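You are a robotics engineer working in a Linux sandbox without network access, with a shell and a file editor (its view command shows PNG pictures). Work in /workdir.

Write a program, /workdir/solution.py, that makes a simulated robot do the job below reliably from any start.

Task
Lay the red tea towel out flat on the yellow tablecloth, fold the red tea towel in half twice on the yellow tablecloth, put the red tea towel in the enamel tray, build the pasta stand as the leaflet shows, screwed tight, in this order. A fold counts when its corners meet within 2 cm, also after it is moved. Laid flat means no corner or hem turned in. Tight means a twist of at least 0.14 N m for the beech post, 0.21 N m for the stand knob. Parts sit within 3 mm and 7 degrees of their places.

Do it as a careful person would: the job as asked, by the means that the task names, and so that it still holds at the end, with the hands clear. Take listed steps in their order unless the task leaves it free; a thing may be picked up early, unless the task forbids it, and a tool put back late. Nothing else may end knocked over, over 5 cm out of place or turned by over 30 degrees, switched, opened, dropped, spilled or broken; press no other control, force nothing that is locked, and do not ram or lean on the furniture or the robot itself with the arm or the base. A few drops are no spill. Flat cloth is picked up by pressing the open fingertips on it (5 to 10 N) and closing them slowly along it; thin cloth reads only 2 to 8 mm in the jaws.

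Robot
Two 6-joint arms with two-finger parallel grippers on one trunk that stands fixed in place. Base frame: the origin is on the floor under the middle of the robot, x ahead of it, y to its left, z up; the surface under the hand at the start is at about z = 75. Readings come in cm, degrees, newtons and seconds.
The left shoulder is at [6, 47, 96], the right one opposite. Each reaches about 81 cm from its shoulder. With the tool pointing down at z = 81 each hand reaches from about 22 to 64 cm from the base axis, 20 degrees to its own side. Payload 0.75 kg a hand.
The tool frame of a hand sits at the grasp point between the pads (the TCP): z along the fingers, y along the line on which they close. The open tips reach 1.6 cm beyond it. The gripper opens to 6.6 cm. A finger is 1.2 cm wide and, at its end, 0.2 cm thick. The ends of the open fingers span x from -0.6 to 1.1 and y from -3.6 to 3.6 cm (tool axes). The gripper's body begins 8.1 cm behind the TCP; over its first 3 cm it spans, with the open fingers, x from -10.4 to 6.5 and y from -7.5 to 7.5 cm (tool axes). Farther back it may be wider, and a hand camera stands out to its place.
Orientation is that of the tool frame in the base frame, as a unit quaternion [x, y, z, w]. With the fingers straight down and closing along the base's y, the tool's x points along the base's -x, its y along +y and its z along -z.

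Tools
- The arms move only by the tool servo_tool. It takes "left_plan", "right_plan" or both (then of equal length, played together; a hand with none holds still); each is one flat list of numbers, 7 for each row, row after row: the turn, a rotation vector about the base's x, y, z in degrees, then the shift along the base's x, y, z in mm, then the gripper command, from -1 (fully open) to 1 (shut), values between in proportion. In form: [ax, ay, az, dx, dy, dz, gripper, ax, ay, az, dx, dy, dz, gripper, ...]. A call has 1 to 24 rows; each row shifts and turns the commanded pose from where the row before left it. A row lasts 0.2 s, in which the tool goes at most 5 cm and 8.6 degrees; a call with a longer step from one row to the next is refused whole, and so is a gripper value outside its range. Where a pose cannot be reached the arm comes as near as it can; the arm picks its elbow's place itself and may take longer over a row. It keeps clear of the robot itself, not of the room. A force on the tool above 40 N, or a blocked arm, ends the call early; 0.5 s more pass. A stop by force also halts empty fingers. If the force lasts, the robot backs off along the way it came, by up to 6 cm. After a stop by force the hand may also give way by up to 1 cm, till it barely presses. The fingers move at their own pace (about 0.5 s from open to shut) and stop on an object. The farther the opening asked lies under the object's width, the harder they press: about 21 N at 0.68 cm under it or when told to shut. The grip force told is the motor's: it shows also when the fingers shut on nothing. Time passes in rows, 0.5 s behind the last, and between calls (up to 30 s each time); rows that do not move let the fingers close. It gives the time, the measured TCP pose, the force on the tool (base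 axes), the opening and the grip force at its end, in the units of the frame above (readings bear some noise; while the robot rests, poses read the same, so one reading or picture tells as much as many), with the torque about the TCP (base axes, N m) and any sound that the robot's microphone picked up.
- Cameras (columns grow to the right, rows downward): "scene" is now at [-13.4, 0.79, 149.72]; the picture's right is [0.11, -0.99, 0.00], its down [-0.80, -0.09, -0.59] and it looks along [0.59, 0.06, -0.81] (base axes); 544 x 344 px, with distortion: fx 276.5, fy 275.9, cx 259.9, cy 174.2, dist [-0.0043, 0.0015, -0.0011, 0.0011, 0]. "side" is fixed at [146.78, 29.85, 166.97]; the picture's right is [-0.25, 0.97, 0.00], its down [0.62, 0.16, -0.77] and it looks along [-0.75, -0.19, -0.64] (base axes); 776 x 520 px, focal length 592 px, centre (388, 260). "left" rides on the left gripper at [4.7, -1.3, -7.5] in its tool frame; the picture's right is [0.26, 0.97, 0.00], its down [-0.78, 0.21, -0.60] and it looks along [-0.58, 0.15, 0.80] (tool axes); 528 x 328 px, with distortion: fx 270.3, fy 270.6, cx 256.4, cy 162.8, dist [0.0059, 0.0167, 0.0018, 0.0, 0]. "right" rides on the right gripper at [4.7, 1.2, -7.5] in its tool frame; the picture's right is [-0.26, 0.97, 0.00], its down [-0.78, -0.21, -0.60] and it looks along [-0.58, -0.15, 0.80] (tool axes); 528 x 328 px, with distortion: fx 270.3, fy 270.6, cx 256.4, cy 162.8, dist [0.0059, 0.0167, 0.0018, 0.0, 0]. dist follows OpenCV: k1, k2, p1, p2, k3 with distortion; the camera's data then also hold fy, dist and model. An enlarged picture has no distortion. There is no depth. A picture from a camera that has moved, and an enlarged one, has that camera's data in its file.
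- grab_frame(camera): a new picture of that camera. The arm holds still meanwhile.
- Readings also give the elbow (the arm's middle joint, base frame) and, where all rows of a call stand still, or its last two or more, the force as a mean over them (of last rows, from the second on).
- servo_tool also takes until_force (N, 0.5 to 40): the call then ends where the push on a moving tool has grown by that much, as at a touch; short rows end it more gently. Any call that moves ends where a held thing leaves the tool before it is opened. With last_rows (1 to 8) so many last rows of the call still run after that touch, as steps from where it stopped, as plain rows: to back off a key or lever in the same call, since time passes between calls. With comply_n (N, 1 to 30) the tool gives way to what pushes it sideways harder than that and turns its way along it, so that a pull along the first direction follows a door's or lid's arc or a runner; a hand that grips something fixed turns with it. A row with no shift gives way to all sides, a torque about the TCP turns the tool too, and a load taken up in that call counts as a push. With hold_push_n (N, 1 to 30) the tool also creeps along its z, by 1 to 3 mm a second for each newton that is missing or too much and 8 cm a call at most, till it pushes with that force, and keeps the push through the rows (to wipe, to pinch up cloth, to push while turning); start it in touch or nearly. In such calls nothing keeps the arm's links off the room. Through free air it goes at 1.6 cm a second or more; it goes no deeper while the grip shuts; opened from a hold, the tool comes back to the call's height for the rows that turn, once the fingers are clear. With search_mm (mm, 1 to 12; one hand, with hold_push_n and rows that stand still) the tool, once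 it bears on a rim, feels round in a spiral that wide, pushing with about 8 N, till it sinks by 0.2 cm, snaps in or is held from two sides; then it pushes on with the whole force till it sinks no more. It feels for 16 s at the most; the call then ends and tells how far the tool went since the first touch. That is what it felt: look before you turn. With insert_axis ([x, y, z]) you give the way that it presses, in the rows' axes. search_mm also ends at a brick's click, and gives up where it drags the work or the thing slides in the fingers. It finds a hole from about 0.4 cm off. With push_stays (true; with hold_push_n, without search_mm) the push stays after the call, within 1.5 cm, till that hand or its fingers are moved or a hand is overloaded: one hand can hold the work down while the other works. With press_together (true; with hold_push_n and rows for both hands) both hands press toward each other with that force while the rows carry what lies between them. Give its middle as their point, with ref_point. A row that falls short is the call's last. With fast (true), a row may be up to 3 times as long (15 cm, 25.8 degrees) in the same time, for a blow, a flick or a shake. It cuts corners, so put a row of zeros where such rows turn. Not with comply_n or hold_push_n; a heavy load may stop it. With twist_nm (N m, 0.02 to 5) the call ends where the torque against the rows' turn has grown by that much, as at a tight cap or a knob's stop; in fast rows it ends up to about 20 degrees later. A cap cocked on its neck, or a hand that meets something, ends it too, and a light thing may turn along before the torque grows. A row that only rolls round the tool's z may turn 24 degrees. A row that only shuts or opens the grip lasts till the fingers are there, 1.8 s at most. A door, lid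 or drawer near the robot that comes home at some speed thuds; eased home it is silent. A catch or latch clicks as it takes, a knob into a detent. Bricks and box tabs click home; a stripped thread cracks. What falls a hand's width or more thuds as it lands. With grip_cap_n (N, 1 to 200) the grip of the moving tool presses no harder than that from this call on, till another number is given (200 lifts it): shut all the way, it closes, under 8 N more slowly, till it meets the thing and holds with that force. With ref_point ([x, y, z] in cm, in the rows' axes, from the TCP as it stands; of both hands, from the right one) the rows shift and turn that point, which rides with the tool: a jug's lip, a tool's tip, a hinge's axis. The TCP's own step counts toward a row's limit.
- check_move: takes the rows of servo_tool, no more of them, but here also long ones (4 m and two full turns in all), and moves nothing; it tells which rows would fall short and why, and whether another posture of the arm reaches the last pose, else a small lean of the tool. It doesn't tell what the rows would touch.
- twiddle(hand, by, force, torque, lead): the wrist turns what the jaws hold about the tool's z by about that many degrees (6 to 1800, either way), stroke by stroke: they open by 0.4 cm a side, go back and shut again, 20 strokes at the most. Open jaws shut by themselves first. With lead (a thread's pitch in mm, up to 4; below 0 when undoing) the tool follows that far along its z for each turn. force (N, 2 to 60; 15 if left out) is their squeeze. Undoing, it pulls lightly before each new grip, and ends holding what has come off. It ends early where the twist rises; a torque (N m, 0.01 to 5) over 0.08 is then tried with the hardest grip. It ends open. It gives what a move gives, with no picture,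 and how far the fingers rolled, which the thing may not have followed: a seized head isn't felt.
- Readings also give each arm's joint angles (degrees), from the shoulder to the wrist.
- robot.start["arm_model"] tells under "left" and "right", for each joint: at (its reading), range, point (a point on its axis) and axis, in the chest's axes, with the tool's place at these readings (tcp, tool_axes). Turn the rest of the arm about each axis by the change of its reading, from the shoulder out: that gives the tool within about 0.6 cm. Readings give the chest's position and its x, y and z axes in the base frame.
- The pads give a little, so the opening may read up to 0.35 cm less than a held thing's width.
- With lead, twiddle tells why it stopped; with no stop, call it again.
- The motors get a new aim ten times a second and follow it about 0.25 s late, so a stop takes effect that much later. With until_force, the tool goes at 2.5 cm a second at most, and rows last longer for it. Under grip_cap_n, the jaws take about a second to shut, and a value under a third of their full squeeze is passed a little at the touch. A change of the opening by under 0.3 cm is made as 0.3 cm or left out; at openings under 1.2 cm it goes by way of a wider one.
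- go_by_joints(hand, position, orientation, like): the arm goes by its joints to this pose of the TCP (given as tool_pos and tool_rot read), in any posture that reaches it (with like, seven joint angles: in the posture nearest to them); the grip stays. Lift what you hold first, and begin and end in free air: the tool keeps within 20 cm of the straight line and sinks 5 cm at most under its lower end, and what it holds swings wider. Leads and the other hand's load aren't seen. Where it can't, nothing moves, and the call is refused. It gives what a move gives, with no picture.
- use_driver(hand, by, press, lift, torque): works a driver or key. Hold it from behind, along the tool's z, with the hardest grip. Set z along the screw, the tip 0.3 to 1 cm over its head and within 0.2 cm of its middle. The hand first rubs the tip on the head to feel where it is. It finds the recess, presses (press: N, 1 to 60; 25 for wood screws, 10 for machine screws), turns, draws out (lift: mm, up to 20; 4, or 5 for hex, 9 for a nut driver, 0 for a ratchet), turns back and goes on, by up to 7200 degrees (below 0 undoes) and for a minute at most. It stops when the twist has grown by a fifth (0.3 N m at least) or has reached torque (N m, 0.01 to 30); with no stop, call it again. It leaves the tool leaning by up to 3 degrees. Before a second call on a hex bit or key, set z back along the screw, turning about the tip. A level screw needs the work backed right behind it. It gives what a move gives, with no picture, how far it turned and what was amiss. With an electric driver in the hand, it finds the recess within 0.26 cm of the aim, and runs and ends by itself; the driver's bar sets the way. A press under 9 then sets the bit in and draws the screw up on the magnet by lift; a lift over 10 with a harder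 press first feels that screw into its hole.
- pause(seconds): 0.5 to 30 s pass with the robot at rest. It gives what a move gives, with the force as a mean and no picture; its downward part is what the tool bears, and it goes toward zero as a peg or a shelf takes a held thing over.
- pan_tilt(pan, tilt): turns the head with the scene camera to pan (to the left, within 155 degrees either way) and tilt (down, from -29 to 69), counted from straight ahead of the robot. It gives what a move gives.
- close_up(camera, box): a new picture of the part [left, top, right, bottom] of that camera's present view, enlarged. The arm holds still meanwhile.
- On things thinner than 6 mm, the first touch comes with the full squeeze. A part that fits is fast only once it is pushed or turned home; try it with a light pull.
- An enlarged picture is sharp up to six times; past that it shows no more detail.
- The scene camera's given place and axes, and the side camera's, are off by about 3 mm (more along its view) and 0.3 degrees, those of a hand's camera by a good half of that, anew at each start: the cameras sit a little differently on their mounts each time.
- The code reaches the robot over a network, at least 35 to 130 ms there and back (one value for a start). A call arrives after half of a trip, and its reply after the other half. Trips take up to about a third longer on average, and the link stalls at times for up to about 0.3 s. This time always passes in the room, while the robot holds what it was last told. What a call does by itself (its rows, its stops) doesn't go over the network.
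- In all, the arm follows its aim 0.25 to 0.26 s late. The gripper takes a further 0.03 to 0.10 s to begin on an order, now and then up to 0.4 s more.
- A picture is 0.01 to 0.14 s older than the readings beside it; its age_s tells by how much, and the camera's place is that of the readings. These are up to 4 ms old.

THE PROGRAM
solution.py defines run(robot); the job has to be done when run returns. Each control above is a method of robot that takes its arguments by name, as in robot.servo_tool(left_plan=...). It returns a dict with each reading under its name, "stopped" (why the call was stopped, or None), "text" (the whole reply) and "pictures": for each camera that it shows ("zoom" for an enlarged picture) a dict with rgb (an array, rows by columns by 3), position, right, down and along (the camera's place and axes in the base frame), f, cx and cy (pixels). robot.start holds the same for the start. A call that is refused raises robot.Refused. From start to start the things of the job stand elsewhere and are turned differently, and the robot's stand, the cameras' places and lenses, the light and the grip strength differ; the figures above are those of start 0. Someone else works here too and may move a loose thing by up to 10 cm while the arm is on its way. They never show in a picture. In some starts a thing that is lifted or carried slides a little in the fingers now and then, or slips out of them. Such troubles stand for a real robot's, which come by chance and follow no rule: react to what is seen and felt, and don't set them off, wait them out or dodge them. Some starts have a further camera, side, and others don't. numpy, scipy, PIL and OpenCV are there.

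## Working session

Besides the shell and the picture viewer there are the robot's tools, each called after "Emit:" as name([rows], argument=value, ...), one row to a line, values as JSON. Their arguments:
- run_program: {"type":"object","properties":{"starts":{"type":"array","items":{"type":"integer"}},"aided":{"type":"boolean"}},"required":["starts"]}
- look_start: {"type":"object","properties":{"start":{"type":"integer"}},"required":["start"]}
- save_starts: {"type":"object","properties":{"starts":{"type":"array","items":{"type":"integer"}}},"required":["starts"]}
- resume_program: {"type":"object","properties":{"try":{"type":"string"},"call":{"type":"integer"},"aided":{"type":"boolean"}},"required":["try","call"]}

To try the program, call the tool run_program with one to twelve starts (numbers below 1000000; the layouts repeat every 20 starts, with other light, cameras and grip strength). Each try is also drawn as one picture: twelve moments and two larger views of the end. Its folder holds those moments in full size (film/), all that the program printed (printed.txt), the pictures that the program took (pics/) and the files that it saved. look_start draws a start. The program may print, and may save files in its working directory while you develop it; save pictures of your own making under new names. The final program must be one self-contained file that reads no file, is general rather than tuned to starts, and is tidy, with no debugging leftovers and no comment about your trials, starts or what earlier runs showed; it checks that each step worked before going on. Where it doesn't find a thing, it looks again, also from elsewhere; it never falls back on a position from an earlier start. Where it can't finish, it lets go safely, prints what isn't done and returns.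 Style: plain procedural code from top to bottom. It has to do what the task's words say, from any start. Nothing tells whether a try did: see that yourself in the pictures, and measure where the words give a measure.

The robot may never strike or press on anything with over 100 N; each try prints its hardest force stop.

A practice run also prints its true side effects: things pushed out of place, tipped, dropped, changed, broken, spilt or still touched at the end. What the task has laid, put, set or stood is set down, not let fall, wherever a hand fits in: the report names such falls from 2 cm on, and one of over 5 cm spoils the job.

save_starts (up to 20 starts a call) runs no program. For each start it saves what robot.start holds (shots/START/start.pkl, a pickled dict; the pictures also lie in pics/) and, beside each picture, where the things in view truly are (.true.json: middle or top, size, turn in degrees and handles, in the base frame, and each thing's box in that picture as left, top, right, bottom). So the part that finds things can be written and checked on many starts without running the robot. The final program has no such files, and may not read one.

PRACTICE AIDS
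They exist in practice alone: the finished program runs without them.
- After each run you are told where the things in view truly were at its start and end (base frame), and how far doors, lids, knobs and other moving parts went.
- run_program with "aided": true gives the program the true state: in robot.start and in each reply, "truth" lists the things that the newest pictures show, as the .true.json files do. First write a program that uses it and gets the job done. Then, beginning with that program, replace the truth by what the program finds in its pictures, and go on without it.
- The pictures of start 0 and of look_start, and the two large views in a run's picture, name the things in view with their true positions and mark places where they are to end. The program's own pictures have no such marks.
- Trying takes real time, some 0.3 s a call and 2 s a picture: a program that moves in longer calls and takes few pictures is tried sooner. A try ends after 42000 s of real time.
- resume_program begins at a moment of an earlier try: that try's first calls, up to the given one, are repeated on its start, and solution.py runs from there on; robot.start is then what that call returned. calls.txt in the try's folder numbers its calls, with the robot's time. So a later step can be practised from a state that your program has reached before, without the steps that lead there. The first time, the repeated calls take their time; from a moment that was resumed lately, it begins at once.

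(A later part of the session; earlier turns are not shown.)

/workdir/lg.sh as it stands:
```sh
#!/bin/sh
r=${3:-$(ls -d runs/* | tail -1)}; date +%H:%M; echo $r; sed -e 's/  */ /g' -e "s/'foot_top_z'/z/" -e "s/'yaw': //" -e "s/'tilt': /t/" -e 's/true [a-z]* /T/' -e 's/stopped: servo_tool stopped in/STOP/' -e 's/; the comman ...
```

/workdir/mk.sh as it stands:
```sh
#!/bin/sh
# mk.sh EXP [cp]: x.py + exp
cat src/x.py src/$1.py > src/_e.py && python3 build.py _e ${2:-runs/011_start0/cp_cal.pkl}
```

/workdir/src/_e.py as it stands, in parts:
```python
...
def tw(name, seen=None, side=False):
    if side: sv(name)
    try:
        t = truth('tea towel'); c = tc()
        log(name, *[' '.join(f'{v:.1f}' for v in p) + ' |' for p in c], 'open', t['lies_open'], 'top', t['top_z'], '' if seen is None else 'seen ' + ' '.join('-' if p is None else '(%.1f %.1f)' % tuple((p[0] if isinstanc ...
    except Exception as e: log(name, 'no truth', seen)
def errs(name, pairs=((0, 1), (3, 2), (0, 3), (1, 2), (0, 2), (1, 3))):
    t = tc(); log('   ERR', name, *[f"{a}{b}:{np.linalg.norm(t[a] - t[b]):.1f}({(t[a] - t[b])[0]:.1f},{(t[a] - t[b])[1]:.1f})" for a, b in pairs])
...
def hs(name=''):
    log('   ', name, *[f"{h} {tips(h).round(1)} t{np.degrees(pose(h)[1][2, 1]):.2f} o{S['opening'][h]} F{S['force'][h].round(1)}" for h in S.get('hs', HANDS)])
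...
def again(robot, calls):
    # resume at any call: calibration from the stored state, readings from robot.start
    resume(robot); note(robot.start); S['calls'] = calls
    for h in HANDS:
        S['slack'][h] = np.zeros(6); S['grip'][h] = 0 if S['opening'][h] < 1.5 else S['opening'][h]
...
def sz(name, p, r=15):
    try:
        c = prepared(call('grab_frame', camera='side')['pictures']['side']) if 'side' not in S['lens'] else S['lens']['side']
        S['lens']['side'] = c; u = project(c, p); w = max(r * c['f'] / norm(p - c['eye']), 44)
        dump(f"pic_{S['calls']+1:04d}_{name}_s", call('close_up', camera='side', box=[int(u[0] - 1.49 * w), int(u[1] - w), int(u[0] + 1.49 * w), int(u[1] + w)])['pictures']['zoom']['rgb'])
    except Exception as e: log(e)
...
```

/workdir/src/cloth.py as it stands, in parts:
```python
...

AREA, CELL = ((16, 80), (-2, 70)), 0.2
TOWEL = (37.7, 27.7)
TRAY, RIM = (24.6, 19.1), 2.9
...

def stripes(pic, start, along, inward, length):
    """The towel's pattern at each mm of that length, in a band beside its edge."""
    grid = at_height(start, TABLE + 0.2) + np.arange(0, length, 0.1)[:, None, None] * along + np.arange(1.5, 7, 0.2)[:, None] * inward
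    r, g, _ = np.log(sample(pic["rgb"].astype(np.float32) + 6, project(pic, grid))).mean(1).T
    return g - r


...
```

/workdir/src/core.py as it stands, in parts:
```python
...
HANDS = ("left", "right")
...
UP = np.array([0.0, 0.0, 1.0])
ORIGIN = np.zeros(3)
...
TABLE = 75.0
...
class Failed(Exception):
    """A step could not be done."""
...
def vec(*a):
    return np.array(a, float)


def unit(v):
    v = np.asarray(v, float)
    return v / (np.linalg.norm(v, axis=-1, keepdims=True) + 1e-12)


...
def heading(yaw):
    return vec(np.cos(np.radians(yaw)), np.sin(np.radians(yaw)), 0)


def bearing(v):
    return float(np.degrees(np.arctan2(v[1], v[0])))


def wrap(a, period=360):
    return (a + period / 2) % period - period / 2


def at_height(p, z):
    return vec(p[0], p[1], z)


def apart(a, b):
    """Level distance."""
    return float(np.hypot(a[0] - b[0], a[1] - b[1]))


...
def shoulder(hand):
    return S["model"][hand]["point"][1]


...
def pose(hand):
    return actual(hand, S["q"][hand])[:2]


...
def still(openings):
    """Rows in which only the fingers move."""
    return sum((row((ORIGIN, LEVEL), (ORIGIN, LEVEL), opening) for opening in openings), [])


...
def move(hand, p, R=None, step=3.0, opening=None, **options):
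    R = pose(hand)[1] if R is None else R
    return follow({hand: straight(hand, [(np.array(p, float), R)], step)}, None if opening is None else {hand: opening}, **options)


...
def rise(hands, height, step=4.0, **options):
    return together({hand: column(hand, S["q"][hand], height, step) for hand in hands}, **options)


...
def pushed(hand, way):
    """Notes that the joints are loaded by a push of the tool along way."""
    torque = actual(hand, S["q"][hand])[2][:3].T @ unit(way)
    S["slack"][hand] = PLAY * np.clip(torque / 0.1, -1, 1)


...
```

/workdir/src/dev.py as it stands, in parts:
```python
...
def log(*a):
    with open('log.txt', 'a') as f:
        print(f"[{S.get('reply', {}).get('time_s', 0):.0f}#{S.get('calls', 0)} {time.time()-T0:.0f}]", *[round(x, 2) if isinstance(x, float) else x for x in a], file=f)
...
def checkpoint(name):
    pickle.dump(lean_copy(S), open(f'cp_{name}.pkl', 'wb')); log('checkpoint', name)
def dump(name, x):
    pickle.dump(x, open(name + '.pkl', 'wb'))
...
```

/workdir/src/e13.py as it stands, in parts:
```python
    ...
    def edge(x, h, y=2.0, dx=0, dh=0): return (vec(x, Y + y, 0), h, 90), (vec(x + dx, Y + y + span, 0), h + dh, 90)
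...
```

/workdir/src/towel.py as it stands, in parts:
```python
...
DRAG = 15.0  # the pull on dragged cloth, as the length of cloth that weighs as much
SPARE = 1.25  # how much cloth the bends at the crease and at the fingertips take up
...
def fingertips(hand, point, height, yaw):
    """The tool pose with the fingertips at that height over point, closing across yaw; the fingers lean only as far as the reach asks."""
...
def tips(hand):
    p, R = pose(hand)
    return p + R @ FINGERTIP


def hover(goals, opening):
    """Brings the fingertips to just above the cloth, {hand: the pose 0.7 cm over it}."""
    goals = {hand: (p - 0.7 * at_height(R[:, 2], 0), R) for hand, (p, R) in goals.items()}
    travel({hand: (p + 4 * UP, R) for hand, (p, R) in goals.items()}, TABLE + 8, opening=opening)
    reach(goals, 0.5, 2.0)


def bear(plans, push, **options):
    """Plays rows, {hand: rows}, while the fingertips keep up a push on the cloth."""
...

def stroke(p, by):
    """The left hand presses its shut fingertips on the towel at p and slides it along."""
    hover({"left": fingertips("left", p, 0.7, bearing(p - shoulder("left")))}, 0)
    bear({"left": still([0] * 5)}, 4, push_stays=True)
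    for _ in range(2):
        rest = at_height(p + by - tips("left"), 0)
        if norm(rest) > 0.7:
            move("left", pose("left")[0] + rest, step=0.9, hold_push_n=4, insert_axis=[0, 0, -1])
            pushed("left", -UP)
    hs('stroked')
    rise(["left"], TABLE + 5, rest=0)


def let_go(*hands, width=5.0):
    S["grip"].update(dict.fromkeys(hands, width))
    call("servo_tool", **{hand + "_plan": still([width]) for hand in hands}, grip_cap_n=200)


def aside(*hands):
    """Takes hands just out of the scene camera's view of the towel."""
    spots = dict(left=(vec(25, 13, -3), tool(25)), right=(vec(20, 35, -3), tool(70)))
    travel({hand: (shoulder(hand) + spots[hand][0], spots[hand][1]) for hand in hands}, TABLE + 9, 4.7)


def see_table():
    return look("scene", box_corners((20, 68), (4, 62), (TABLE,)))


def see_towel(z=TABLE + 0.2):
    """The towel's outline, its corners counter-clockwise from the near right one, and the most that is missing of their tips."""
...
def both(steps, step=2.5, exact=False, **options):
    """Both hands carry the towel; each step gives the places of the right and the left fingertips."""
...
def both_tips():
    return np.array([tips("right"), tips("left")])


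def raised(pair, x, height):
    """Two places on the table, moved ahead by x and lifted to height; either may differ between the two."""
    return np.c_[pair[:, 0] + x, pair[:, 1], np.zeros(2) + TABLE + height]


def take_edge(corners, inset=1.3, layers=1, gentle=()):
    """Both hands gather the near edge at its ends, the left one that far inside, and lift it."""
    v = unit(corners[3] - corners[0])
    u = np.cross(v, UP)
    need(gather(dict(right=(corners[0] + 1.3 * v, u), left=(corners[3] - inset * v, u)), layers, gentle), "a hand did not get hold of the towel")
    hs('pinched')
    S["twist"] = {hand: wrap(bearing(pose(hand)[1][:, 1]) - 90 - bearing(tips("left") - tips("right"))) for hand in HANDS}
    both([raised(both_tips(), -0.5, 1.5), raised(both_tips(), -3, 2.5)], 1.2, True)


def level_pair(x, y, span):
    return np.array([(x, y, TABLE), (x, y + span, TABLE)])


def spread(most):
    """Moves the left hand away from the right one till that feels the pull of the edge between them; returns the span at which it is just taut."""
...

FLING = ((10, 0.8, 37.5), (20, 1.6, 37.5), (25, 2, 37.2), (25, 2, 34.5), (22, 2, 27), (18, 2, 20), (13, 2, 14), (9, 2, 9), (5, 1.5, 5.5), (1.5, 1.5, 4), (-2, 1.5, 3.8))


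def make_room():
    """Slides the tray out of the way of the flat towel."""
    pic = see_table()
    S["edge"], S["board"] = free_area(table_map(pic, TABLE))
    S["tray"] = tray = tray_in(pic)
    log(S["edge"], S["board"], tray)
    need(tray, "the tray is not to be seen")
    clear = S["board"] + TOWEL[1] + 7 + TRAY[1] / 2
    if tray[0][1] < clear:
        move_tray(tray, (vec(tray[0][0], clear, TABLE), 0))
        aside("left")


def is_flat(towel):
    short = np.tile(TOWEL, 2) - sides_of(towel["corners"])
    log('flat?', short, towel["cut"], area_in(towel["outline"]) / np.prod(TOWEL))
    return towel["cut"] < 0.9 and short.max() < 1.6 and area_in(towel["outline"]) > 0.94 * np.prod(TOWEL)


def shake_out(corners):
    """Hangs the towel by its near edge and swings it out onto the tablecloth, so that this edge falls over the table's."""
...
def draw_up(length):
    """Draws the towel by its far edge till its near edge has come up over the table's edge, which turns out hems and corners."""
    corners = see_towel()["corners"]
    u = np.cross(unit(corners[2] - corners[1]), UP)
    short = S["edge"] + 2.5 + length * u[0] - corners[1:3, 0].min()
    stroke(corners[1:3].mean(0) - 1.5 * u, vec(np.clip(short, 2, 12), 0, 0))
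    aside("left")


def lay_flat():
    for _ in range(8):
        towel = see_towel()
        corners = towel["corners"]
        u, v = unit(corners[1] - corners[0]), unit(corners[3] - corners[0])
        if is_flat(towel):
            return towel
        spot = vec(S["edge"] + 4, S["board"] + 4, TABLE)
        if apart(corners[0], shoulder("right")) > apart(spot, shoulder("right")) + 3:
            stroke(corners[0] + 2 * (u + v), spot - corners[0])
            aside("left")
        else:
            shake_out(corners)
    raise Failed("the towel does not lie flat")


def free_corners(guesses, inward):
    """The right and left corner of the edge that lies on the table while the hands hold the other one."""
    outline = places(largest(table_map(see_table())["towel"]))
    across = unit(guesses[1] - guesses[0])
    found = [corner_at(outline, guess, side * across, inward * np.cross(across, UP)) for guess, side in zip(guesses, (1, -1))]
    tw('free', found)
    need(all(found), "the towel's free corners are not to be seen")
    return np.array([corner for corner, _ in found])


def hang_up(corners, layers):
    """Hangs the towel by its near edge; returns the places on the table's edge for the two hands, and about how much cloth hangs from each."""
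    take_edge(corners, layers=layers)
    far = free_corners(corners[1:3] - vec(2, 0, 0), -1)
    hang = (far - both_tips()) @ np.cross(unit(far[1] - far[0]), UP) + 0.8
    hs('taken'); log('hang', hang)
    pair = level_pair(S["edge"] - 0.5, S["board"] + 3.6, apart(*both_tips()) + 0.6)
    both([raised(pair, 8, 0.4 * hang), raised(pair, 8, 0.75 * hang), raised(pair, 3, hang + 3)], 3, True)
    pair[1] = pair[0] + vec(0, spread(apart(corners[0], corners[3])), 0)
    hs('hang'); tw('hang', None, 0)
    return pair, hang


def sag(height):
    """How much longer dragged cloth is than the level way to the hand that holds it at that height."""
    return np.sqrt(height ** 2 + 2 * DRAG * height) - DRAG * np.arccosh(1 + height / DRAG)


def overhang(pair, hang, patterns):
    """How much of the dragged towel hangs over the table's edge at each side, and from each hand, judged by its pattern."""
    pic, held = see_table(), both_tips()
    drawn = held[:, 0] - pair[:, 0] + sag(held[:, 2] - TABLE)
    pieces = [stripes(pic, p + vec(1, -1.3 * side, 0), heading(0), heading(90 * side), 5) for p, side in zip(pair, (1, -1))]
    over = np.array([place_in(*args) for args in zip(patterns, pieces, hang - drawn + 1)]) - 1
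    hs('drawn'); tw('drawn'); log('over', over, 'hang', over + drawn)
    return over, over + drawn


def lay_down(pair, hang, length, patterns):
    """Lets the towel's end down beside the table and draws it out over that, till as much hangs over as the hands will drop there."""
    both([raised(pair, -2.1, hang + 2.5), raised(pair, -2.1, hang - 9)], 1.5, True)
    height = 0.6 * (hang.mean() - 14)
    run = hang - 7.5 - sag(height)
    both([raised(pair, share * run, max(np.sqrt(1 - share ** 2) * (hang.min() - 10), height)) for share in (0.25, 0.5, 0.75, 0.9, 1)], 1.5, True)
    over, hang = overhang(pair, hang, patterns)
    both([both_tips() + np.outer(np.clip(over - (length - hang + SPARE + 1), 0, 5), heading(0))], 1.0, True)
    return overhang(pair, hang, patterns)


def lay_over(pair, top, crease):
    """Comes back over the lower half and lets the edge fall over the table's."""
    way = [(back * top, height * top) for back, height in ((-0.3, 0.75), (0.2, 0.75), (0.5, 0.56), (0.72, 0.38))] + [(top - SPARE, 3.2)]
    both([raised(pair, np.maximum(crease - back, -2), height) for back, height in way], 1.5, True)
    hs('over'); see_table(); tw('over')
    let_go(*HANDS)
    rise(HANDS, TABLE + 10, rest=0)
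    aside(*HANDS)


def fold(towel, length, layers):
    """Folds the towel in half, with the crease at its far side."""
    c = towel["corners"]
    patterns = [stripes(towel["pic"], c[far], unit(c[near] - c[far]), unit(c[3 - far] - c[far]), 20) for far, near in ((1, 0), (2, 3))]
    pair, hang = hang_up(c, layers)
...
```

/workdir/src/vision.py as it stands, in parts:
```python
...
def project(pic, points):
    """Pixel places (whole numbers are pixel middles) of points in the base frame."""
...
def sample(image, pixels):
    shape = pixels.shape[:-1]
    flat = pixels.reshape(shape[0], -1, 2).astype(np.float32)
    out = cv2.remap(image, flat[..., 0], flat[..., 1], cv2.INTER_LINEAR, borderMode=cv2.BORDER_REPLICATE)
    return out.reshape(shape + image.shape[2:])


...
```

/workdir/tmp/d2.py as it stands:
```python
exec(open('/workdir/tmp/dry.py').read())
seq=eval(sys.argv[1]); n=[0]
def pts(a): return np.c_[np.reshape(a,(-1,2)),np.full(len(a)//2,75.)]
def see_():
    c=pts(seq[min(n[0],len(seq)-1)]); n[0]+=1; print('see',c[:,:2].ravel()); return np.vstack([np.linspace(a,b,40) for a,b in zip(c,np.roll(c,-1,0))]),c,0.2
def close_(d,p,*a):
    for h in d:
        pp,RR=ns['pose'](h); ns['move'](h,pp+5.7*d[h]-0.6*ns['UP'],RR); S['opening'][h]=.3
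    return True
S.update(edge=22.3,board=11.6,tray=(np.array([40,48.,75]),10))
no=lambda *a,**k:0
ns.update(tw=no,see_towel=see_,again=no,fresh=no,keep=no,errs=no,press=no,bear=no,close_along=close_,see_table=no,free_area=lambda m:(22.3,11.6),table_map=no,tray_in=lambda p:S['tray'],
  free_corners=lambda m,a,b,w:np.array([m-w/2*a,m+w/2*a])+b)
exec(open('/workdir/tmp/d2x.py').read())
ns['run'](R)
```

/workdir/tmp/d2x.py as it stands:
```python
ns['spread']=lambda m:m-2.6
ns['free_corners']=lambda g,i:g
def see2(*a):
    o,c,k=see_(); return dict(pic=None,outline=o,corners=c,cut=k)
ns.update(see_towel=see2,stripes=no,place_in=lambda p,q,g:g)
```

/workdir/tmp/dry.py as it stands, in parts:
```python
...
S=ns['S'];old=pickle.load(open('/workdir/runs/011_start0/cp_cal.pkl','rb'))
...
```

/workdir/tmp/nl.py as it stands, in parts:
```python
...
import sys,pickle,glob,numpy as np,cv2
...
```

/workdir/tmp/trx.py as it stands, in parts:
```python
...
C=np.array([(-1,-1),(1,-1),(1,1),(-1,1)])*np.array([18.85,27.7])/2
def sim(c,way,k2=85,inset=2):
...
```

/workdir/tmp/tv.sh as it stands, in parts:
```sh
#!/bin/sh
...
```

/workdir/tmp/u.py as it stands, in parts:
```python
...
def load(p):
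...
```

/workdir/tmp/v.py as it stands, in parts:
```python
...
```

```bash
cd /workdir && python3 - <<'EOF'
s=open('src/cloth.py').read()
a=s.index('def stripes(')
s=s[:a]+'''def stripes(pic, edge, way, length):
    """The towel's pattern in five bands, at each mm of that length from the line between two points on."""
    start = at_height(edge[0], TABLE + 0.2) + np.outer(np.linspace(0.06, 0.94, 100), edge[1] - edge[0])
    grid = start + np.arange(0, length, 0.1)[:, None, None] * way
    r, g, _ = np.log(sample(pic["rgb"].astype(np.float32) + 6, project(pic, grid))).reshape(len(grid), 5, -1, 3).mean(2).T
    return g - r


def place_in(pattern, piece, guess):
    """Where, near guess, a piece of the pattern begins at the right and at the left side."""
    found = {}
    for band, beside in ((2, None), (1, 2), (0, 1), (3, 2), (4, 3)):
        match = cv2.matchTemplate(pattern[band].copy(), piece[band].copy(), cv2.TM_CCOEFF_NORMED).ravel()
        found[band] = 0.1 * np.argmax(match - 0.1 * (0.1 * np.arange(len(match)) - found.get(beside, guess)) ** 2)
    log('bands', [round(found[k], 1) for k in range(5)], 'guess', guess)
    return np.polyval(np.polyfit(list(found), list(found.values()), 1), (-0.5, 4.5))
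'''
s=s.replace('AREA, CELL = ((16, 80), (-2, 70)), 0.2','AREA, CELL = ((16, 80), (-2, 76)), 0.2')
open('src/cloth.py','w').write(s)

s=open('src/towel.py').read()
a=s.index('def stroke(');b=s.index('def let_go(')
s=s[:a]+'''def stroke(path, turn=0.0):
    """The left hand presses its shut fingertips on the towel and slides it along the path, turning with it."""
    yaws = bearing(path[0] - shoulder("left")) + turn * np.linspace(-0.5, 0.5, len(path))
    hover({"left": fingertips("left", path[0], 0.7, yaws[0])}, 0)
    bear({"left": still([0] * 5)}, 4, push_stays=True)
    for point, yaw in [*zip(path[1:], yaws[1:]), (path[-1], yaws[-1])]:
        if apart(point, tips("left")) > 0.7:
            p, R = fingertips("left", point, 0.7, yaw)
            move("left", p + (tips("left")[2] - TABLE - 0.7) * UP, R, 0.9, rest=0, hold_push_n=4, insert_axis=[0, 0, -1], push_stays=True)
            pushed("left", -UP)
            hs('stroked')
    rise(["left"], TABLE + 5, rest=0)
    aside("left")


'''+s[b:]
s=s.replace('''    stroke(corners[1:3].mean(0) - 1.5 * u, vec(np.clip(short, 2, 12), 0, 0))
    aside("left")
''','''    stroke(corners[1:3].mean(0) - 1.5 * u + np.outer((0, np.clip(short, 2, 12)), heading(0)))
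''')
s=s.replace('''            stroke(corners[0] + 2 * (u + v), spot - corners[0])
            aside("left")
''','''            stroke(np.array([corners[0], spot]) + 2 * (u + v))
''')
s=s.replace('''    clear = S["board"] + TOWEL[1] + 7 + TRAY[1] / 2
    if tray[0][1] < clear:''','''    clear = S["board"] + TOWEL[1] + 11 + TRAY[1] / 2
    if tray[0][1] < clear - 1:''')
s=s.replace('''    hs('pinched')
    S["twist"] = {hand: wrap(bearing(pose(hand)[1][:, 1]) - 90 - bearing(tips("left") - tips("right"))) for hand in HANDS}
    both([raised(both_tips(), -0.5, 1.5), raised(both_tips(), -3, 2.5)], 1.2, True)
''','''    hs('pinched')
    S["twist"] = {hand: wrap(bearing(pose(hand)[1][:, 1]) - 90 - bearing(tips("left") - tips("right"))) for hand in HANDS}
    back = min(both_tips()[:, 0].min() - S["edge"] - 0.5, 7)
    both([raised(both_tips(), -0.5, 1.5), raised(both_tips(), -back / 2, 4.5), raised(both_tips(), -back, 6)], 1.2, True)
''')
a=s.index('def hang_up(')
s=s[:a]+'''def sag(height):
    """How much longer dragged cloth is than the level way to the hand that holds it at that height."""
    return np.sqrt(height ** 2 + 2 * DRAG * height) - DRAG * np.arccosh(1 + height / DRAG)


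def hang_up(corners, layers):
    """Hangs the towel by its near edge; returns the places on the table's edge for the two hands, and about how much cloth hangs from each."""
    take_edge(corners, 0.6 + 0.7 * layers, layers)
    far = free_corners(corners[1:3] - vec(4 + 2 / layers, 0, 0), -1)
    hang = (far - both_tips()) @ np.cross(unit(far[1] - far[0]), UP) + sag(both_tips()[:, 2] - TABLE)
    hs('taken'); log('hang', hang)
    pair = level_pair(S["edge"] - 0.5, S["board"] + 3.6, apart(*both_tips()) + 0.6)
    both([raised(pair, 6, 0.45 * hang), raised(pair, 6, 0.75 * hang), raised(pair, 3, hang + 3)], 3, True)
    pair[1] = pair[0] + vec(0, spread(apart(corners[0], corners[3])), 0)
    hs('hang'); tw('hang', None, 0)
    return pair, hang


def overhang(pair, hang, pattern):
    """How much of the dragged towel hangs over the table's edge at each side, and from each hand, judged by its pattern."""
    piece = stripes(see_table(), pair + [(1, -1.3, 0), (1, 1.3, 0)], heading(0), 5)
    drawn = both_tips()[:, 0] - pair[:, 0] + sag(both_tips()[:, 2] - TABLE)
    over = place_in(pattern, piece, np.mean(hang - drawn) + 1) - 1
    hs('drawn'); tw('drawn'); log('over', over, 'hang', over + drawn)
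    return over, over + drawn


def lay_down(pair, hang, length, pattern):
    """Lets the towel's end down beside the table and draws it out over that, till as much hangs over as the hands will drop there."""
    both([raised(pair, -2.1, hang + 2.5), raised(pair, -2.1, hang - 9)], 1.5, True)
    height = 0.6 * (hang.mean() - 14)
    run = hang - 7.3 - sag(height)
    both([raised(pair, share * run, np.maximum(np.sqrt(1 - share ** 2) * (hang - 10), height)) for share in (0.25, 0.5, 0.75, 0.9, 1)], 1.5, True)
    over, hang = overhang(pair, hang, pattern)
    wanted = min(length - hang.mean() + SPARE + 1, 0.175 * length, over.min())
    both([both_tips() + np.outer(np.minimum(over - wanted, 5), heading(0))], 1.0, True)
    return overhang(pair, hang, pattern)


def lay_over(pair, top, crease):
    """Comes back over the lower half and lets the edge fall over the table's."""
    way = [(back * top, height * top) for back, height in ((-0.3, 0.75), (0.2, 0.75), (0.5, 0.56), (0.72, 0.4))] + [(top - SPARE, 3.2)]
    both([raised(pair, np.maximum(crease - back, -2.3), height) for back, height in way], 1.5, True)
    hs('over'); see_table(); tw('over')
    let_go(*HANDS, width=3.5)
    rise(HANDS, TABLE + 10, rest=0)
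    aside(*HANDS)


def fold(towel, length, layers):
    """Folds the towel in half, with the crease at its far side."""
    far = towel["corners"][1:3]
    pattern = stripes(towel["pic"], far, np.cross(UP, unit(far[1] - far[0])), 20)
    pair, hang = hang_up(towel["corners"], layers)
    S['args'] = pair, hang, length, pattern
    checkpoint('hang')
    over, hang = lay_down(pair, hang, length, pattern)
    S['args'] = pair, hang, length, over
    checkpoint('half')
    lay_over(pair, hang - length / 2, length / 2 - over)


def turn_round(corners):
    """Drags the once folded towel round by the left end of its crease, till its right side faces the robot."""
    start = corners[2] + 2 * (unit(corners[1] - corners[2]) + unit(corners[3] - corners[2]))
    stroke([start, *(vec(S["edge"] + x, S["board"] + y, TABLE) for x, y in ((31.5, 28), (35, 21.5), (35, 13.5), (33, 6)))], -90)
'''
open('src/towel.py','w').write(s)
EOF
cat > src/e25.py <<'EOF'

def run(robot):
    again(robot, 86)
    tray = S['tray']; make_room(); S['tray'] = tray
    turn_round(see_towel()['corners'])
    t = see_towel(); errs('turned', ((0, 1), (3, 2))); sz('turned', vec(42, 24, 75), 20); checkpoint('turned')
EOF
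./mk.sh e25 runs/062_start0/cp_fold1.pkl && python3 tmp/d2.py "[(27.4,14.2,46.2,14.8,44.6,42.8,25.6,42)]" 2>&1 | tail -22 | cut -c1-200
```

```text
call 85
travel left 12 maxstep 5.0 lo [-19.   1.  89.   0.  43. -11.] hi [ 29.  14. 123.   2.  91.  29.] [38.  57.3 80.5]
move_tray left 12 maxstep 3.0 lo [-34.  20. 108.   2.  35. -36.] hi [-18.  28. 124.   2.  43. -11.] [39.7 69.4 76.7]
travel left 8 maxstep 6.0 lo [-34.  -9. 106.   2.  43. -36.] hi [-28.  28. 126.   2.  62.  -6.] [30.7 59.9 91.4]
see [27.4 14.2 46.2 14.8 44.6 42.8 25.6 42. ]
travel left 9 maxstep 7.0 lo [-28.  -9. 114.   2.  45.  -6.] hi [  9.  19. 126.   3.  62.  42.] [42.7 40.7 79.7]
stroke left 14 maxstep 3.0 lo [ 8. 25. 86.  3. 38. 19.] hi [  9.  40. 116.   3.  53.  42.] [53.8 39.6 75.7]
stroke left 10 maxstep 2.0 lo [ 8. 40. 69.  3. 53.  3.] hi [15. 49. 86.  3. 61. 19.] [57.3 33.1 75.7]
stroke left 11 maxstep 1.0 lo [ 15.  49.  58.   3.  61. -11.] hi [23. 54. 69.  3. 67.  3.] [57.3 25.1 75.7]
stroke left 10 maxstep 2.0 lo [ 23.  54.  53.   3.  67. -27.] hi [ 31.  57.  58.   3.  67. -11.] [55.3 17.6 75.7]
travel left 15 maxstep 6.0 lo [-28.  -9.  50.   2.  62. -27.] hi [ 31.  54. 126.   3.  76.  -6.] [30.7 59.9 91.4]
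see [27.4 14.2 46.2 14.8 44.6 42.8 25.6 42. ]
```

Emit:
resume_program(try="062_start0", call=86, aided=true)

```text
start 0: the program ran to its end; ended at 180 s after 20 calls; force stops 0; side effects: towel tray was pushed out of place; picture: runs/063_start0/film.png
truly, at the start (base frame, cm): red tea towel middle [46.5, 27.4, 76.0], its own corners [[29.7, 34.5, 75.1], [28.4, 21.3, 75.1], [63.8, 21.8, 75.1], [61.5, 36.3, 75.1]], 51% lying open; yellow tablecloth top [58.6, 16.1, 75.0], turned -90.0 degrees; towel tray top [39.6, 48.6, 75.4], turned -75.0 degrees; marble foot middle [50.1, 3.1, 77.6], turned -90.0 degrees; walnut hub middle [34.6, 5.1, 77.0], turned -90.0 degrees; brass washer middle [49.1, -12.9, 76.9], turned -90.0 degrees; drying rod middle [36.1, -2.4, 77.1], turned -90.0 degrees; drying rod middle [36.1, -6.2, 77.1], turned -90.0 degrees; drying rod middle [36.1, -10.0, 77.1], turned -90.0 degrees; drying rod middle [36.1, -13.8, 77.1], turned -90.0 degrees; drying rod middle [36.1, -17.6, 77.1], turned -90.0 degrees; drying rod middle [36.1, -21.4, 77.1], turned -90.0 degrees; drying rod middle [36.1, -25.2, 77.1], turned -90.0 degrees; drying rod middle [36.1, -29.0, 77.1], turned -90.0 degrees; beech post middle [55.6, -17.8, 77.7], turned 0.0 degrees; stand knob middle [49.1, -20.9, 77.4], turned -90.0 degrees
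truly, at the end (base frame, cm): red tea towel middle [45.2, 23.2, 75.5], its own corners [[57.6, 34.5, 75.4], [30.2, 28.1, 75.1], [29.7, 26.9, 75.1], [56.4, 34.0, 75.1]], 48% lying open; yellow tablecloth top [58.6, 16.1, 75.0], turned -90.0 degrees; towel tray top [39.8, 59.6, 75.4], turned -90.0 degrees; marble foot middle [50.1, 3.1, 77.6], turned -90.0 degrees; walnut hub middle [34.6, 5.1, 77.0], turned -90.0 degrees; brass washer middle [49.1, -12.9, 76.9], turned -90.0 degrees; drying rod middle [36.1, -2.4, 77.1], turned -90.0 degrees; drying rod middle [36.1, -6.2, 77.1], turned -90.0 degrees; drying rod middle [36.1, -10.0, 77.1], turned -90.0 degrees; drying rod middle [36.1, -13.8, 77.1], turned -90.0 degrees; drying rod middle [36.1, -17.6, 77.1], turned -90.0 degrees; drying rod middle [36.1, -21.4, 77.1], turned -90.0 degrees; drying rod middle [36.1, -25.2, 77.1], turned -90.0 degrees; drying rod middle [36.1, -29.0, 77.1], turned -90.0 degrees; beech post middle [55.6, -17.8, 77.7], turned 0.0 degrees; stand knob middle [49.1, -20.9, 77.4], turned -90.0 degrees
```

```bash
cd /workdir && ./lg.sh 'exact\| bear\|spread' 200; tmp/tv.sh 3 0.14 17,66,8,72 3 400
```

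```text
15:15
runs/063_start0
145#87 22.5 11.7 (array([40.1, 55.5, 75.]), np.float64(0.0))
157#95 seen 26.6 14.7 75.1 | 27.4 13.9 75.1 | 25.5 40.8 75.1 | 25.3 42.0 75.8 | open 0.53 top 77.0 seen (27.4 14.2) (46.2 14.8) (44.6 42.8) (25.6 42.0)
166#99 stroked left [54.4 39.6 75.3] t-0.92 o0.0 F[-8.7 0.9 7.4] right [26.1 -12. 92.9] t-0.48 o4.97 F[2.5 6.1 -0.4]
168#100 stroked left [58.1 33.8 75.4] t-0.23 o0.0 F[-8.6 4. 7.1] right [26.1 -12. 92.9] t-0.48 o4.97 F[2.7 5.8 -1.5]
171#101 stroked left [58.2 25.2 75.3] t-0.44 o0.0 F[-9.5 6.5 6.8] right [26.1 -12. 92.9] t-0.48 o4.97 F[3.3 5.7 -1.6]
174#102 stroked left [55.8 17.3 75.3] t0.11 o0.0 F[-7.8 5.9 6.1] right [26.1 -12. 92.9] t-0.48 o4.97 F[2.9 6.2 -0.9]
179#105 seen 30.6 28.4 75.1 | 30.1 27.1 75.1 | 56.8 34.2 75.1 | 58.0 34.8 75.4 | open 0.48 top 78.5 seen (36.4 11.4) (57.4 16.4) (57.8 34.6) (31.0 28.0)
179#105 ERR turned 01:1.3(0.5,1.2) 32:1.3(1.2,0.5)
179#106 checkpoint turned
```

View /workdir/tmp/m.png

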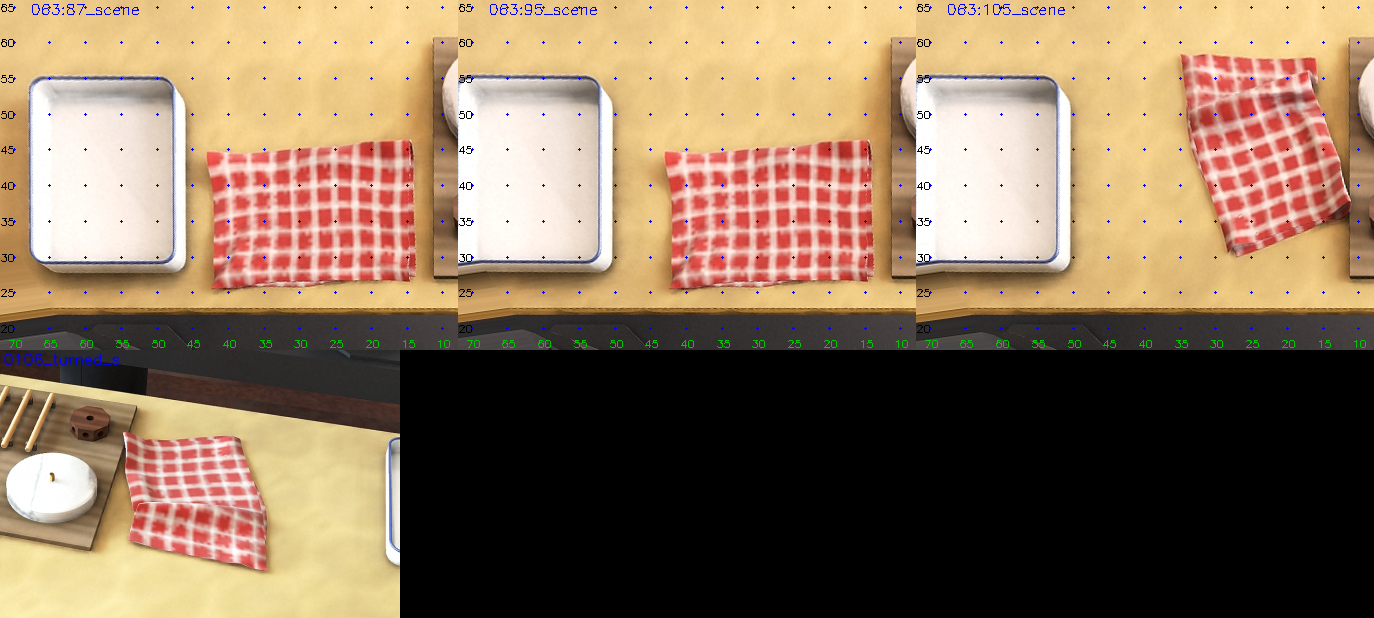

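```bash
cd /workdir && cat >> tmp/trx.py <<'EOF'
print()
for rad,a0,a1 in ((24,10,80),(25,5,75),(26,8,72),(24,5,85)):
  P=c+C[2]-2;way=[P+rad*np.array([np.sin(np.radians(a))-np.sin(np.radians(a0)),np.cos(np.radians(a))-np.cos(np.radians(a0))]) for a in np.linspace(a0,a1,5)[1:]]
  for k2 in (70,95):
    o=sim(c,way,k2);print(rad,a0,a1,way[-1].round(1),k2,'miny %.1f maxy %.1f minx %.1f ang %.0f phi %.0f'%(o[:,1:8:2].min(),o[:,1:8:2].max(),o[:,0:8:2].min(),o[-1,8],o[:,9].max()),o[-1,:8].round(1))
EOF
python3 tmp/trx.py | tail -8
```

```text
24 10 80 [61.4 20.4] 70 miny 12.1 maxy 45.6 minx 24.0 ang -78 phi 75 [32.8 31.8 36.6 13.3 63.8 18.8 60.  37.3]
24 10 80 [61.4 20.4] 95 miny 11.0 maxy 45.1 minx 24.5 ang -73 phi 75 [32.  29.2 37.3 11.2 63.9 19.  58.5 37.1]
25 5 75 [63.9 21.4] 70 miny 12.9 maxy 46.5 minx 24.3 ang -78 phi 70 [35.3 32.5 39.2 14.1 66.3 19.9 62.3 38.3]
25 5 75 [63.9 21.4] 95 miny 12.1 maxy 45.9 minx 24.7 ang -73 phi 70 [34.4 30.2 39.8 12.1 66.4 20.1 61.  38.1]
26 8 72 [63.  22.1] 70 miny 12.6 maxy 46.1 minx 24.2 ang -75 phi 73 [33.9 31.9 38.7 13.6 65.5 20.7 60.7 38.9]
26 8 72 [63.  22.1] 95 miny 11.7 maxy 45.5 minx 24.6 ang -71 phi 73 [33.2 29.5 39.5 11.7 65.6 20.9 59.3 38.7]
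24 5 85 [63.7 18. ] 70 miny 12.8 maxy 46.3 minx 24.3 ang -86 phi 72 [37.  33.2 38.2 14.3 65.9 16.2 64.6 35. ]
24 5 85 [63.7 18. ] 95 miny 11.9 maxy 45.7 minx 24.6 ang -81 phi 72 [35.8 30.7 38.7 12.1 66.  16.4 63.1 35. ]
```

```bash
cd /workdir && sed -i 's/((24,10,80),(25,5,75),(26,8,72),(24,5,85))/((22,-8,75),(20,-12,80),(23,-3,78),(20,-6,82))/' tmp/trx.py && python3 tmp/trx.py | tail -8
```

```text
22 -8 75 [66.2 23.8] 70 miny 14.0 maxy 48.3 minx 24.8 ang -77 phi 64 [37.4 34.3 41.7 15.9 68.6 22.3 64.3 40.6]
22 -8 75 [66.2 23.8] 95 miny 14.0 maxy 47.7 minx 25.0 ang -72 phi 68 [36.6 32.  42.4 14.  68.8 22.5 63.  40.4]
20 -12 80 [65.8 23.8] 70 miny 14.1 maxy 48.6 minx 24.9 ang -78 phi 68 [37.1 34.7 41.1 16.3 68.2 22.2 64.1 40.6]
20 -12 80 [65.8 23.8] 95 miny 14.1 maxy 48.1 minx 25.1 ang -73 phi 72 [36.3 32.4 41.8 14.4 68.3 22.4 62.8 40.5]
23 -3 78 [65.6 21.7] 70 miny 13.7 maxy 47.5 minx 24.6 ang -80 phi 64 [37.4 33.9 40.6 15.3 67.9 20.  64.7 38.6]
23 -3 78 [65.6 21.7] 95 miny 13.2 maxy 46.9 minx 24.9 ang -75 phi 68 [36.5 31.5 41.2 13.3 68.1 20.2 63.3 38.5]
20 -6 82 [63.8 22.7] 70 miny 13.9 maxy 47.6 minx 24.7 ang -78 phi 70 [35.1 33.7 39.1 15.3 66.2 21.2 62.2 39.6]
20 -6 82 [63.8 22.7] 95 miny 13.1 maxy 47.0 minx 25.0 ang -73 phi 74 [34.3 31.3 39.9 13.3 66.3 21.4 60.8 39.4]
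```

```bash
cd /workdir && python3 - <<'EOF'
s=open('src/towel.py').read()
a=s.index('def fold(')
s=s[:a]+'''def fold(corners, length, layers, pattern):
    """Folds the towel in half, with the crease at its far side."""
    pair, hang = hang_up(corners, layers)
    S['args'] = pair, hang, length, pattern
    checkpoint('hang')
    over, hang = lay_down(pair, hang, length, pattern)
    S['args'] = pair, hang, length, over
    checkpoint('half')
    lay_over(pair, hang - length / 2, length / 2 - over)
    sz('let', vec(30, 25, 75), 16); checkpoint('let')
    draw_up(length / 2)


def turn_round(corners):
    """Drags the once folded towel round by the left end of its crease, till its right side faces the robot."""
    stroke([inside_corner(corners, 2), *(vec(S["edge"] + x, S["board"] + y, TABLE) for x, y in TURN)], -75)


def patterns_of(towel):
    """The pattern of the flat towel from the edges on that hang over the table's edge in the first and in the second fold."""
    c = towel["corners"]
    return (stripes(towel["pic"], c[1:3], unit(c[0] + c[3] - c[1] - c[2]), 20),
            stripes(towel["pic"], (c[2:].mean(0), c[2]), unit(c[0] + c[1] - c[2] - c[3]), 20))
'''
s=s.replace('''def make_room():''','''TURN = ((27.4, 28), (34.7, 24.7), (40, 19.2), (43.2, 11.8))


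def make_room():''').replace('''(-2, 1.5, 3.8))


TURN''','''(-2, 1.5, 3.8))
TURN''')
a=s.index('def lay_flat(');b=s.index('def free_corners(')
s=s[:a]+'''def inside_corner(corners, k):
    return corners[k] + 2 * (unit(corners[k - 1] - corners[k]) + unit(corners[k - 3] - corners[k]))


def bring_near():
    """Slides the towel till both hands can take its near edge, and returns what is seen of it then."""
    spot = vec(S["edge"] + 4.5, S["board"] + 3.5, TABLE)
    for _ in range(4):
        towel = see_towel()
        corners = towel["corners"]
        if apart(corners[0], shoulder("right")) < apart(spot, shoulder("right")) + 3 and (corners[0] > spot - (3.2, 2, 1)).all():
            return towel
        stroke(inside_corner(corners, 0) + np.array([ORIGIN, spot - corners[0]]))
    raise Failed("the towel is not where both hands reach it")


def lay_flat():
    for _ in range(5):
        towel = bring_near()
        if is_flat(towel):
            return towel
        shake_out(towel["corners"])
    raise Failed("the towel does not lie flat")


'''+s[b:]
open('src/towel.py','w').write(s)
EOF
cat > tmp/addpat.py <<'EOF'
# addpat.py cp.pkl run pic out: adds the flat towel's patterns to a checkpoint
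import pickle,sys,numpy as np
exec(''.join(open(f'/workdir/src/{p}.py').read() for p in ['core','vision','parts','cloth','towel']))
a=pickle.load(open(sys.argv[2],'rb'));tw=log=lambda *a:0
see_table=lambda:a
st=pickle.load(open(sys.argv[1],'rb'));st['patterns']=patterns_of(see_towel());pickle.dump(st,open(sys.argv[3],'wb'))
for P in st['patterns']:
    for ref in P: print([i/10 for i in range(5,len(ref)-5) if ref[i]==ref[max(i-10,0):i+10].max()])
EOF
python3 tmp/addpat.py runs/062_start0/cp_fold1.pkl runs/062_start0/pic_0048_scene.pkl tmp/cp.pkl
cat > src/e25.py <<'EOF'

def run(robot):
    again(robot, 86)
    tray = S['tray']; make_room(); S['tray'] = tray
    turn_round(see_towel()['corners'])
    sz('turned', vec(48, 26, 75), 20)
    t = bring_near(); errs('turned', ((0, 1), (3, 2))); sz('near', vec(42, 24, 75), 20); checkpoint('turned')
    fold(t['corners'], TOWEL[1], 2, S['patterns'][1])
    see_towel(); errs('fold2'); checkpoint('fold2'); sz('fold2', vec(32, 24, 75), 13)
EOF
./mk.sh e25 tmp/cp.pkl && sed -i 's/place_in=lambda p,q,g:g/place_in=lambda p,q,g:np.array([g,g])/' tmp/d2x.py && python3 tmp/d2.py "[(27.4,14.2,46.2,14.8,44.6,42.8,25.6,42),(41.5,15,68.5,22.3,63.6,40.5,37,33),(27,15.2,54.7,15.5,54.5,34,27,34),(21.8,14.6,31.5,14.6,31.5,33.4,21.8,33)]" 2>&1 | tail -42 | cut -c1-200
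```

```text
[3.2, 6.2, 9.3, 12.3, 15.3, 18.3]
[2.9, 5.8, 8.8, 11.7, 14.6, 17.6]
[2.4, 5.3, 8.4, 11.5, 14.4, 17.4]
[2.8, 5.8, 8.8, 11.8, 14.6, 17.7]
[3.1, 6.0, 9.0, 11.8, 14.8, 17.8]
[3.1, 6.2, 9.2, 12.0, 15.0, 17.9]
[3.4, 6.4, 9.4, 12.3, 15.2, 18.0]
[3.4, 6.3, 9.3, 12.1, 15.0, 17.8]
[2.9, 5.9, 9.0, 11.9, 14.8, 17.6]
[2.6, 5.6, 8.6, 11.6, 14.6, 17.5]
call 85
travel left 12 maxstep 5.0 lo [-19.   1.  89.   0.  43. -11.] hi [ 29.  14. 123.   2.  91.  29.] [38.  57.3 80.5]
move_tray left 12 maxstep 3.0 lo [-34.  20. 108.   2.  35. -36.] hi [-18.  28. 124.   2.  43. -11.] [39.7 69.4 76.7]
travel left 8 maxstep 6.0 lo [-34.  -9. 106.   2.  43. -36.] hi [-28.  28. 126.   2.  62.  -6.] [30.7 59.9 91.4]
see [27.4 14.2 46.2 14.8 44.6 42.8 25.6 42. ]
travel left 9 maxstep 6.0 lo [-28.  -9. 114.   2.  45.  -6.] hi [  9.  19. 126.   3.  62.  34.] [42.7 40.7 79.7]
stroke left 9 maxstep 2.0 lo [ 9. 25. 98.  3. 38. 16.] hi [  9.  34. 116.   3.  47.  34.] [49.7 39.6 75.7]
stroke left 10 maxstep 3.0 lo [ 9. 34. 73.  3. 47. -0.] hi [12. 47. 98.  3. 59. 16.] [57.  36.3 75.7]
stroke left 10 maxstep 3.0 lo [ 12.  47.  51.   3.  59. -15.] hi [16. 58. 73.  3. 66. -0.] [62.3 30.8 75.7]
stroke left 10 maxstep 3.0 lo [ 16.  57.  51.   3.  49. -38.] hi [ 18.  58.  54.  16.  66. -15.] [65.5 23.4 75.7]
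travel left 15 maxstep 6.0 lo [-28.  -9.  51.   2.  52. -38.] hi [ 18.  56. 126.  16.  62.  -6.] [30.7 59.9 91.4]
see [41.5 15.  68.5 22.3 63.6 40.5 37.  33. ]
travel left 15 maxstep 5.0 lo [-28.  -9.  87.   2.  57.  -6.] hi [ 39.  34. 126.   3.  62.  -2.] [42.9 17.5 79.7]
stroke left 18 maxstep 2.0 lo [39. 25. 89.  3. 38. -2.] hi [ 53.  39. 116.   3.  52.  12.] [28.2 17.6 75.7]
travel left 14 maxstep 7.0 lo [-28.  -9. 114.   2.  42.  -6.] hi [ 53.  21. 126.   3.  62.  12.] [30.7 59.9 91.4]
see [27.  15.2 54.7 15.5 54.5 34.  27.  34. ]
Traceback (most recent call last):
  File "/workdir/tmp/d2.py", line 15, in <module>
    ns['run'](R)
    ~~~~~~~~~^^^
  File "s", line 2180, in run
KeyError: 'patterns'
```

```bash
cd /workdir && python3 - <<'EOF'
s=open('src/cloth.py').read()
s=s.replace("    return np.polyval(np.polyfit(list(found), list(found.values()), 1), (-0.5, 4.5))","    return vec(found[0], found[4])")
open('src/cloth.py','w').write(s)
EOF
echo "S['patterns']=(0,0)" >> tmp/d2x.py; ./mk.sh e25 tmp/cp.pkl && python3 tmp/d2.py "[(27.4,14.2,46.2,14.8,44.6,42.8,25.6,42),(41.5,15,68.5,22.3,63.6,40.5,37,33),(27,15.2,54.7,15.5,54.5,34,27,34),(21.8,14.6,31.5,14.6,31.5,33.4,21.8,33)]" 2>&1 | tail -22 | cut -c1-200
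```

```text
call 85
see [27.  15.2 54.7 15.5 54.5 34.  27.  34. ]
travel right 16 maxstep 9.0 lo [ 54.  29.  52.   0.  44. -36.] hi [65. 57. 55. 19. 96. 54.] [29.2 16.1 79.7]
travel left 16 maxstep 9.0 lo [-28.  -9. 126.   2.  36.  -6.] hi [ 32.   6. 137.   3.  62. 120.] [29.2 32.  79.7]
both right 12 maxstep 7.0 lo [ 63.  58.  44.   1.  44. -39.] hi [ 73.  65.  47.  21.  58. -18.] [25.1 16.1 81. ]
both left 12 maxstep 2.0 lo [ 30.  -2. 133.   3.  29. 116.] hi [ 38.  17. 143.   3.  37. 125.] [25.1 32.  81. ]
both right 11 maxstep 3.0 lo [ 70.  35.  44.   1.  58. -20.] hi [ 73.  58.  48.   1.  61. -18.] [ 24.8  15.2 104.3]
both left 11 maxstep 6.0 lo [ 34. -23. 113.   3.  37. 122.] hi [ 38.  -2. 143.   3.  89. 126.] [ 24.8  31.7 104.1]
both right 13 maxstep 2.0 lo [ 73.  35.  45.   1.  61. -18.] hi [ 77.  46.  47.   1.  69. -14.] [19.7 15.2 92.3]
both left 13 maxstep 3.0 lo [ 38. -30. 113.   3.  66. 126.] hi [ 48. -23. 139.   3.  90. 136.] [19.7 31.4 92.1]
both right 18 maxstep 3.0 lo [ 62.  46.  43.   1.  41. -29.] hi [ 77.  58.  47.   1.  69. -14.] [38.5 15.2 82.3]
both left 18 maxstep 3.0 lo [ 25. -26. 118.   3.  46. 113.] hi [ 48.  13. 139.   3.  66. 136.] [38.4 31.4 82.3]
both right 5 maxstep 1.0 lo [ 60.  57.  44.   1.  37. -32.] hi [ 62.  60.  47.   1.  41. -29.] [42.1 15.2 82.3]
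both left 5 maxstep 2.0 lo [ 23.  13. 110.   3.  48. 111.] hi [ 25.  18. 118.   3.  51. 113.] [41.9 31.4 82.3]
both right 19 maxstep 2.0 lo [ 60.  53.  44.   1.  37. -32.] hi [ 76.  60.  48.   1.  61. -14.] [20.7 15.2 78.2]
both left 19 maxstep 3.0 lo [ 23.  -2. 110.   3.  29. 111.] hi [ 46.  18. 150.   3.  51. 133.] [20.9 31.4 78.2]
travel left 16 maxstep 9.0 lo [-28. -11. 126.   2.  43.  -6.] hi [ 46.  -9. 147.   3.  62. 133.] [30.7 59.9 91.4]
travel right 16 maxstep 7.0 lo [ 60.  13.  40.   1.  68. -14.] hi [ 76.  57.  99.   1.  69. -11.] [ 25.9 -12.3  91.4]
see [21.8 14.6 31.5 14.6 31.5 33.4 21.8 33. ]
travel left 13 maxstep 7.0 lo [-28.  -9. 123.   2.  41.  -6.] hi [ 44.  14. 126.   3.  62.  -2.] [30.  24.  79.7]
stroke left 9 maxstep 2.0 lo [ 37.  20. 112.   3.  34. -10.] hi [ 44.  27. 125.   3.  40.  -3.] [37.2 24.  75.7]
travel left 12 maxstep 7.0 lo [-28.  -9. 110.   2.  44. -10.] hi [ 37.  23. 126.   3.  62.  -6.] [30.7 59.9 91.4]
see [21.8 14.6 31.5 14.6 31.5 33.4 21.8 33. ]
```

Emit:
resume_program(try="062_start0", call=86, aided=true)

```text
start 0: the program crashed; ended at 217 s after 42 calls; force stops 1, the hardest at 48 N; side effects: towel tray was pushed out of place; pasta towel is still touched; picture: runs/064_start0/film.png
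truly, at the start (base frame, cm): red tea towel middle [46.5, 27.4, 76.0], its own corners [[29.7, 34.5, 75.1], [28.4, 21.3, 75.1], [63.8, 21.8, 75.1], [61.5, 36.3, 75.1]], 51% lying open; yellow tablecloth top [58.6, 16.1, 75.0], turned -90.0 degrees; towel tray top [39.6, 48.6, 75.4], turned -75.0 degrees; marble foot middle [50.1, 3.1, 77.6], turned -90.0 degrees; walnut hub middle [34.6, 5.1, 77.0], turned -90.0 degrees; brass washer middle [49.1, -12.9, 76.9], turned -90.0 degrees; drying rod middle [36.1, -2.4, 77.1], turned -90.0 degrees; drying rod middle [36.1, -6.2, 77.1], turned -90.0 degrees; drying rod middle [36.1, -10.0, 77.1], turned -90.0 degrees; drying rod middle [36.1, -13.8, 77.1], turned -90.0 degrees; drying rod middle [36.1, -17.6, 77.1], turned -90.0 degrees; drying rod middle [36.1, -21.4, 77.1], turned -90.0 degrees; drying rod middle [36.1, -25.2, 77.1], turned -90.0 degrees; drying rod middle [36.1, -29.0, 77.1], turned -90.0 degrees; beech post middle [55.6, -17.8, 77.7], turned 0.0 degrees; stand knob middle [49.1, -20.9, 77.4], turned -90.0 degrees
truly, at the end (base frame, cm): red tea towel middle [32.8, 26.6, 77.1], its own corners [[43.9, 38.7, 75.4], [21.6, 33.1, 82.0], [22.2, 32.3, 80.9], [43.9, 37.7, 75.1]], 43% lying open; yellow tablecloth top [58.6, 16.1, 75.0], turned -90.0 degrees; towel tray top [39.8, 59.2, 75.4], turned -90.0 degrees; marble foot middle [50.1, 3.1, 77.6], turned -90.0 degrees; walnut hub middle [34.6, 5.1, 77.0], turned -90.0 degrees; brass washer middle [49.1, -12.9, 76.9], turned -90.0 degrees; drying rod middle [36.1, -2.4, 77.1], turned -90.0 degrees; drying rod middle [36.1, -6.2, 77.1], turned -90.0 degrees; drying rod middle [36.1, -10.0, 77.1], turned -90.0 degrees; drying rod middle [36.1,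 -13.8, 77.1], turned -90.0 degrees; drying rod middle [36.1, -17.6, 77.1], turned -90.0 degrees; drying rod middle [36.1, -21.4, 77.1], turned -90.0 degrees; drying rod middle [36.1, -25.2, 77.1], turned -90.0 degrees; drying rod middle [36.1, -29.0, 77.1], turned -90.0 degrees; beech post middle [55.6, -17.8, 77.7], turned 0.0 degrees; stand knob middle [49.1, -20.9, 77.4], turned -90.0 degrees
Traceback (most recent call last):
  File "solution.py", line 2180, in run
    fold(t['corners'], TOWEL[1], 2, S['patterns'][1])
    ~~~~^^^^^^^^^^^^^^^^^^^^^^^^^^^^^^^^^^^^^^^^^^^^^
  File "solution.py", line 1455, in fold
    pair, hang = hang_up(corners, layers)
                 ~~~~~~~^^^^^^^^^^^^^^^^^
  File "solution.py", line 1412, in hang_up
    far = free_corners(corners[1:3] - vec(4 + 2 / layers, 0, 0), -1)
  File "solution.py", line 1400, in free_corners
    need(all(found), "the towel's free corners are not to be seen")
    ~~~~^^^^^^^^^^^^^^^^^^^^^^^^^^^^^^^^^^^^^^^^^^^^^^^^^^^^^^^^^^^
  File "solution.py", line 31, in need
    raise Failed(what)
<run_path>.Failed: the towel's free corners are not to be seen
```

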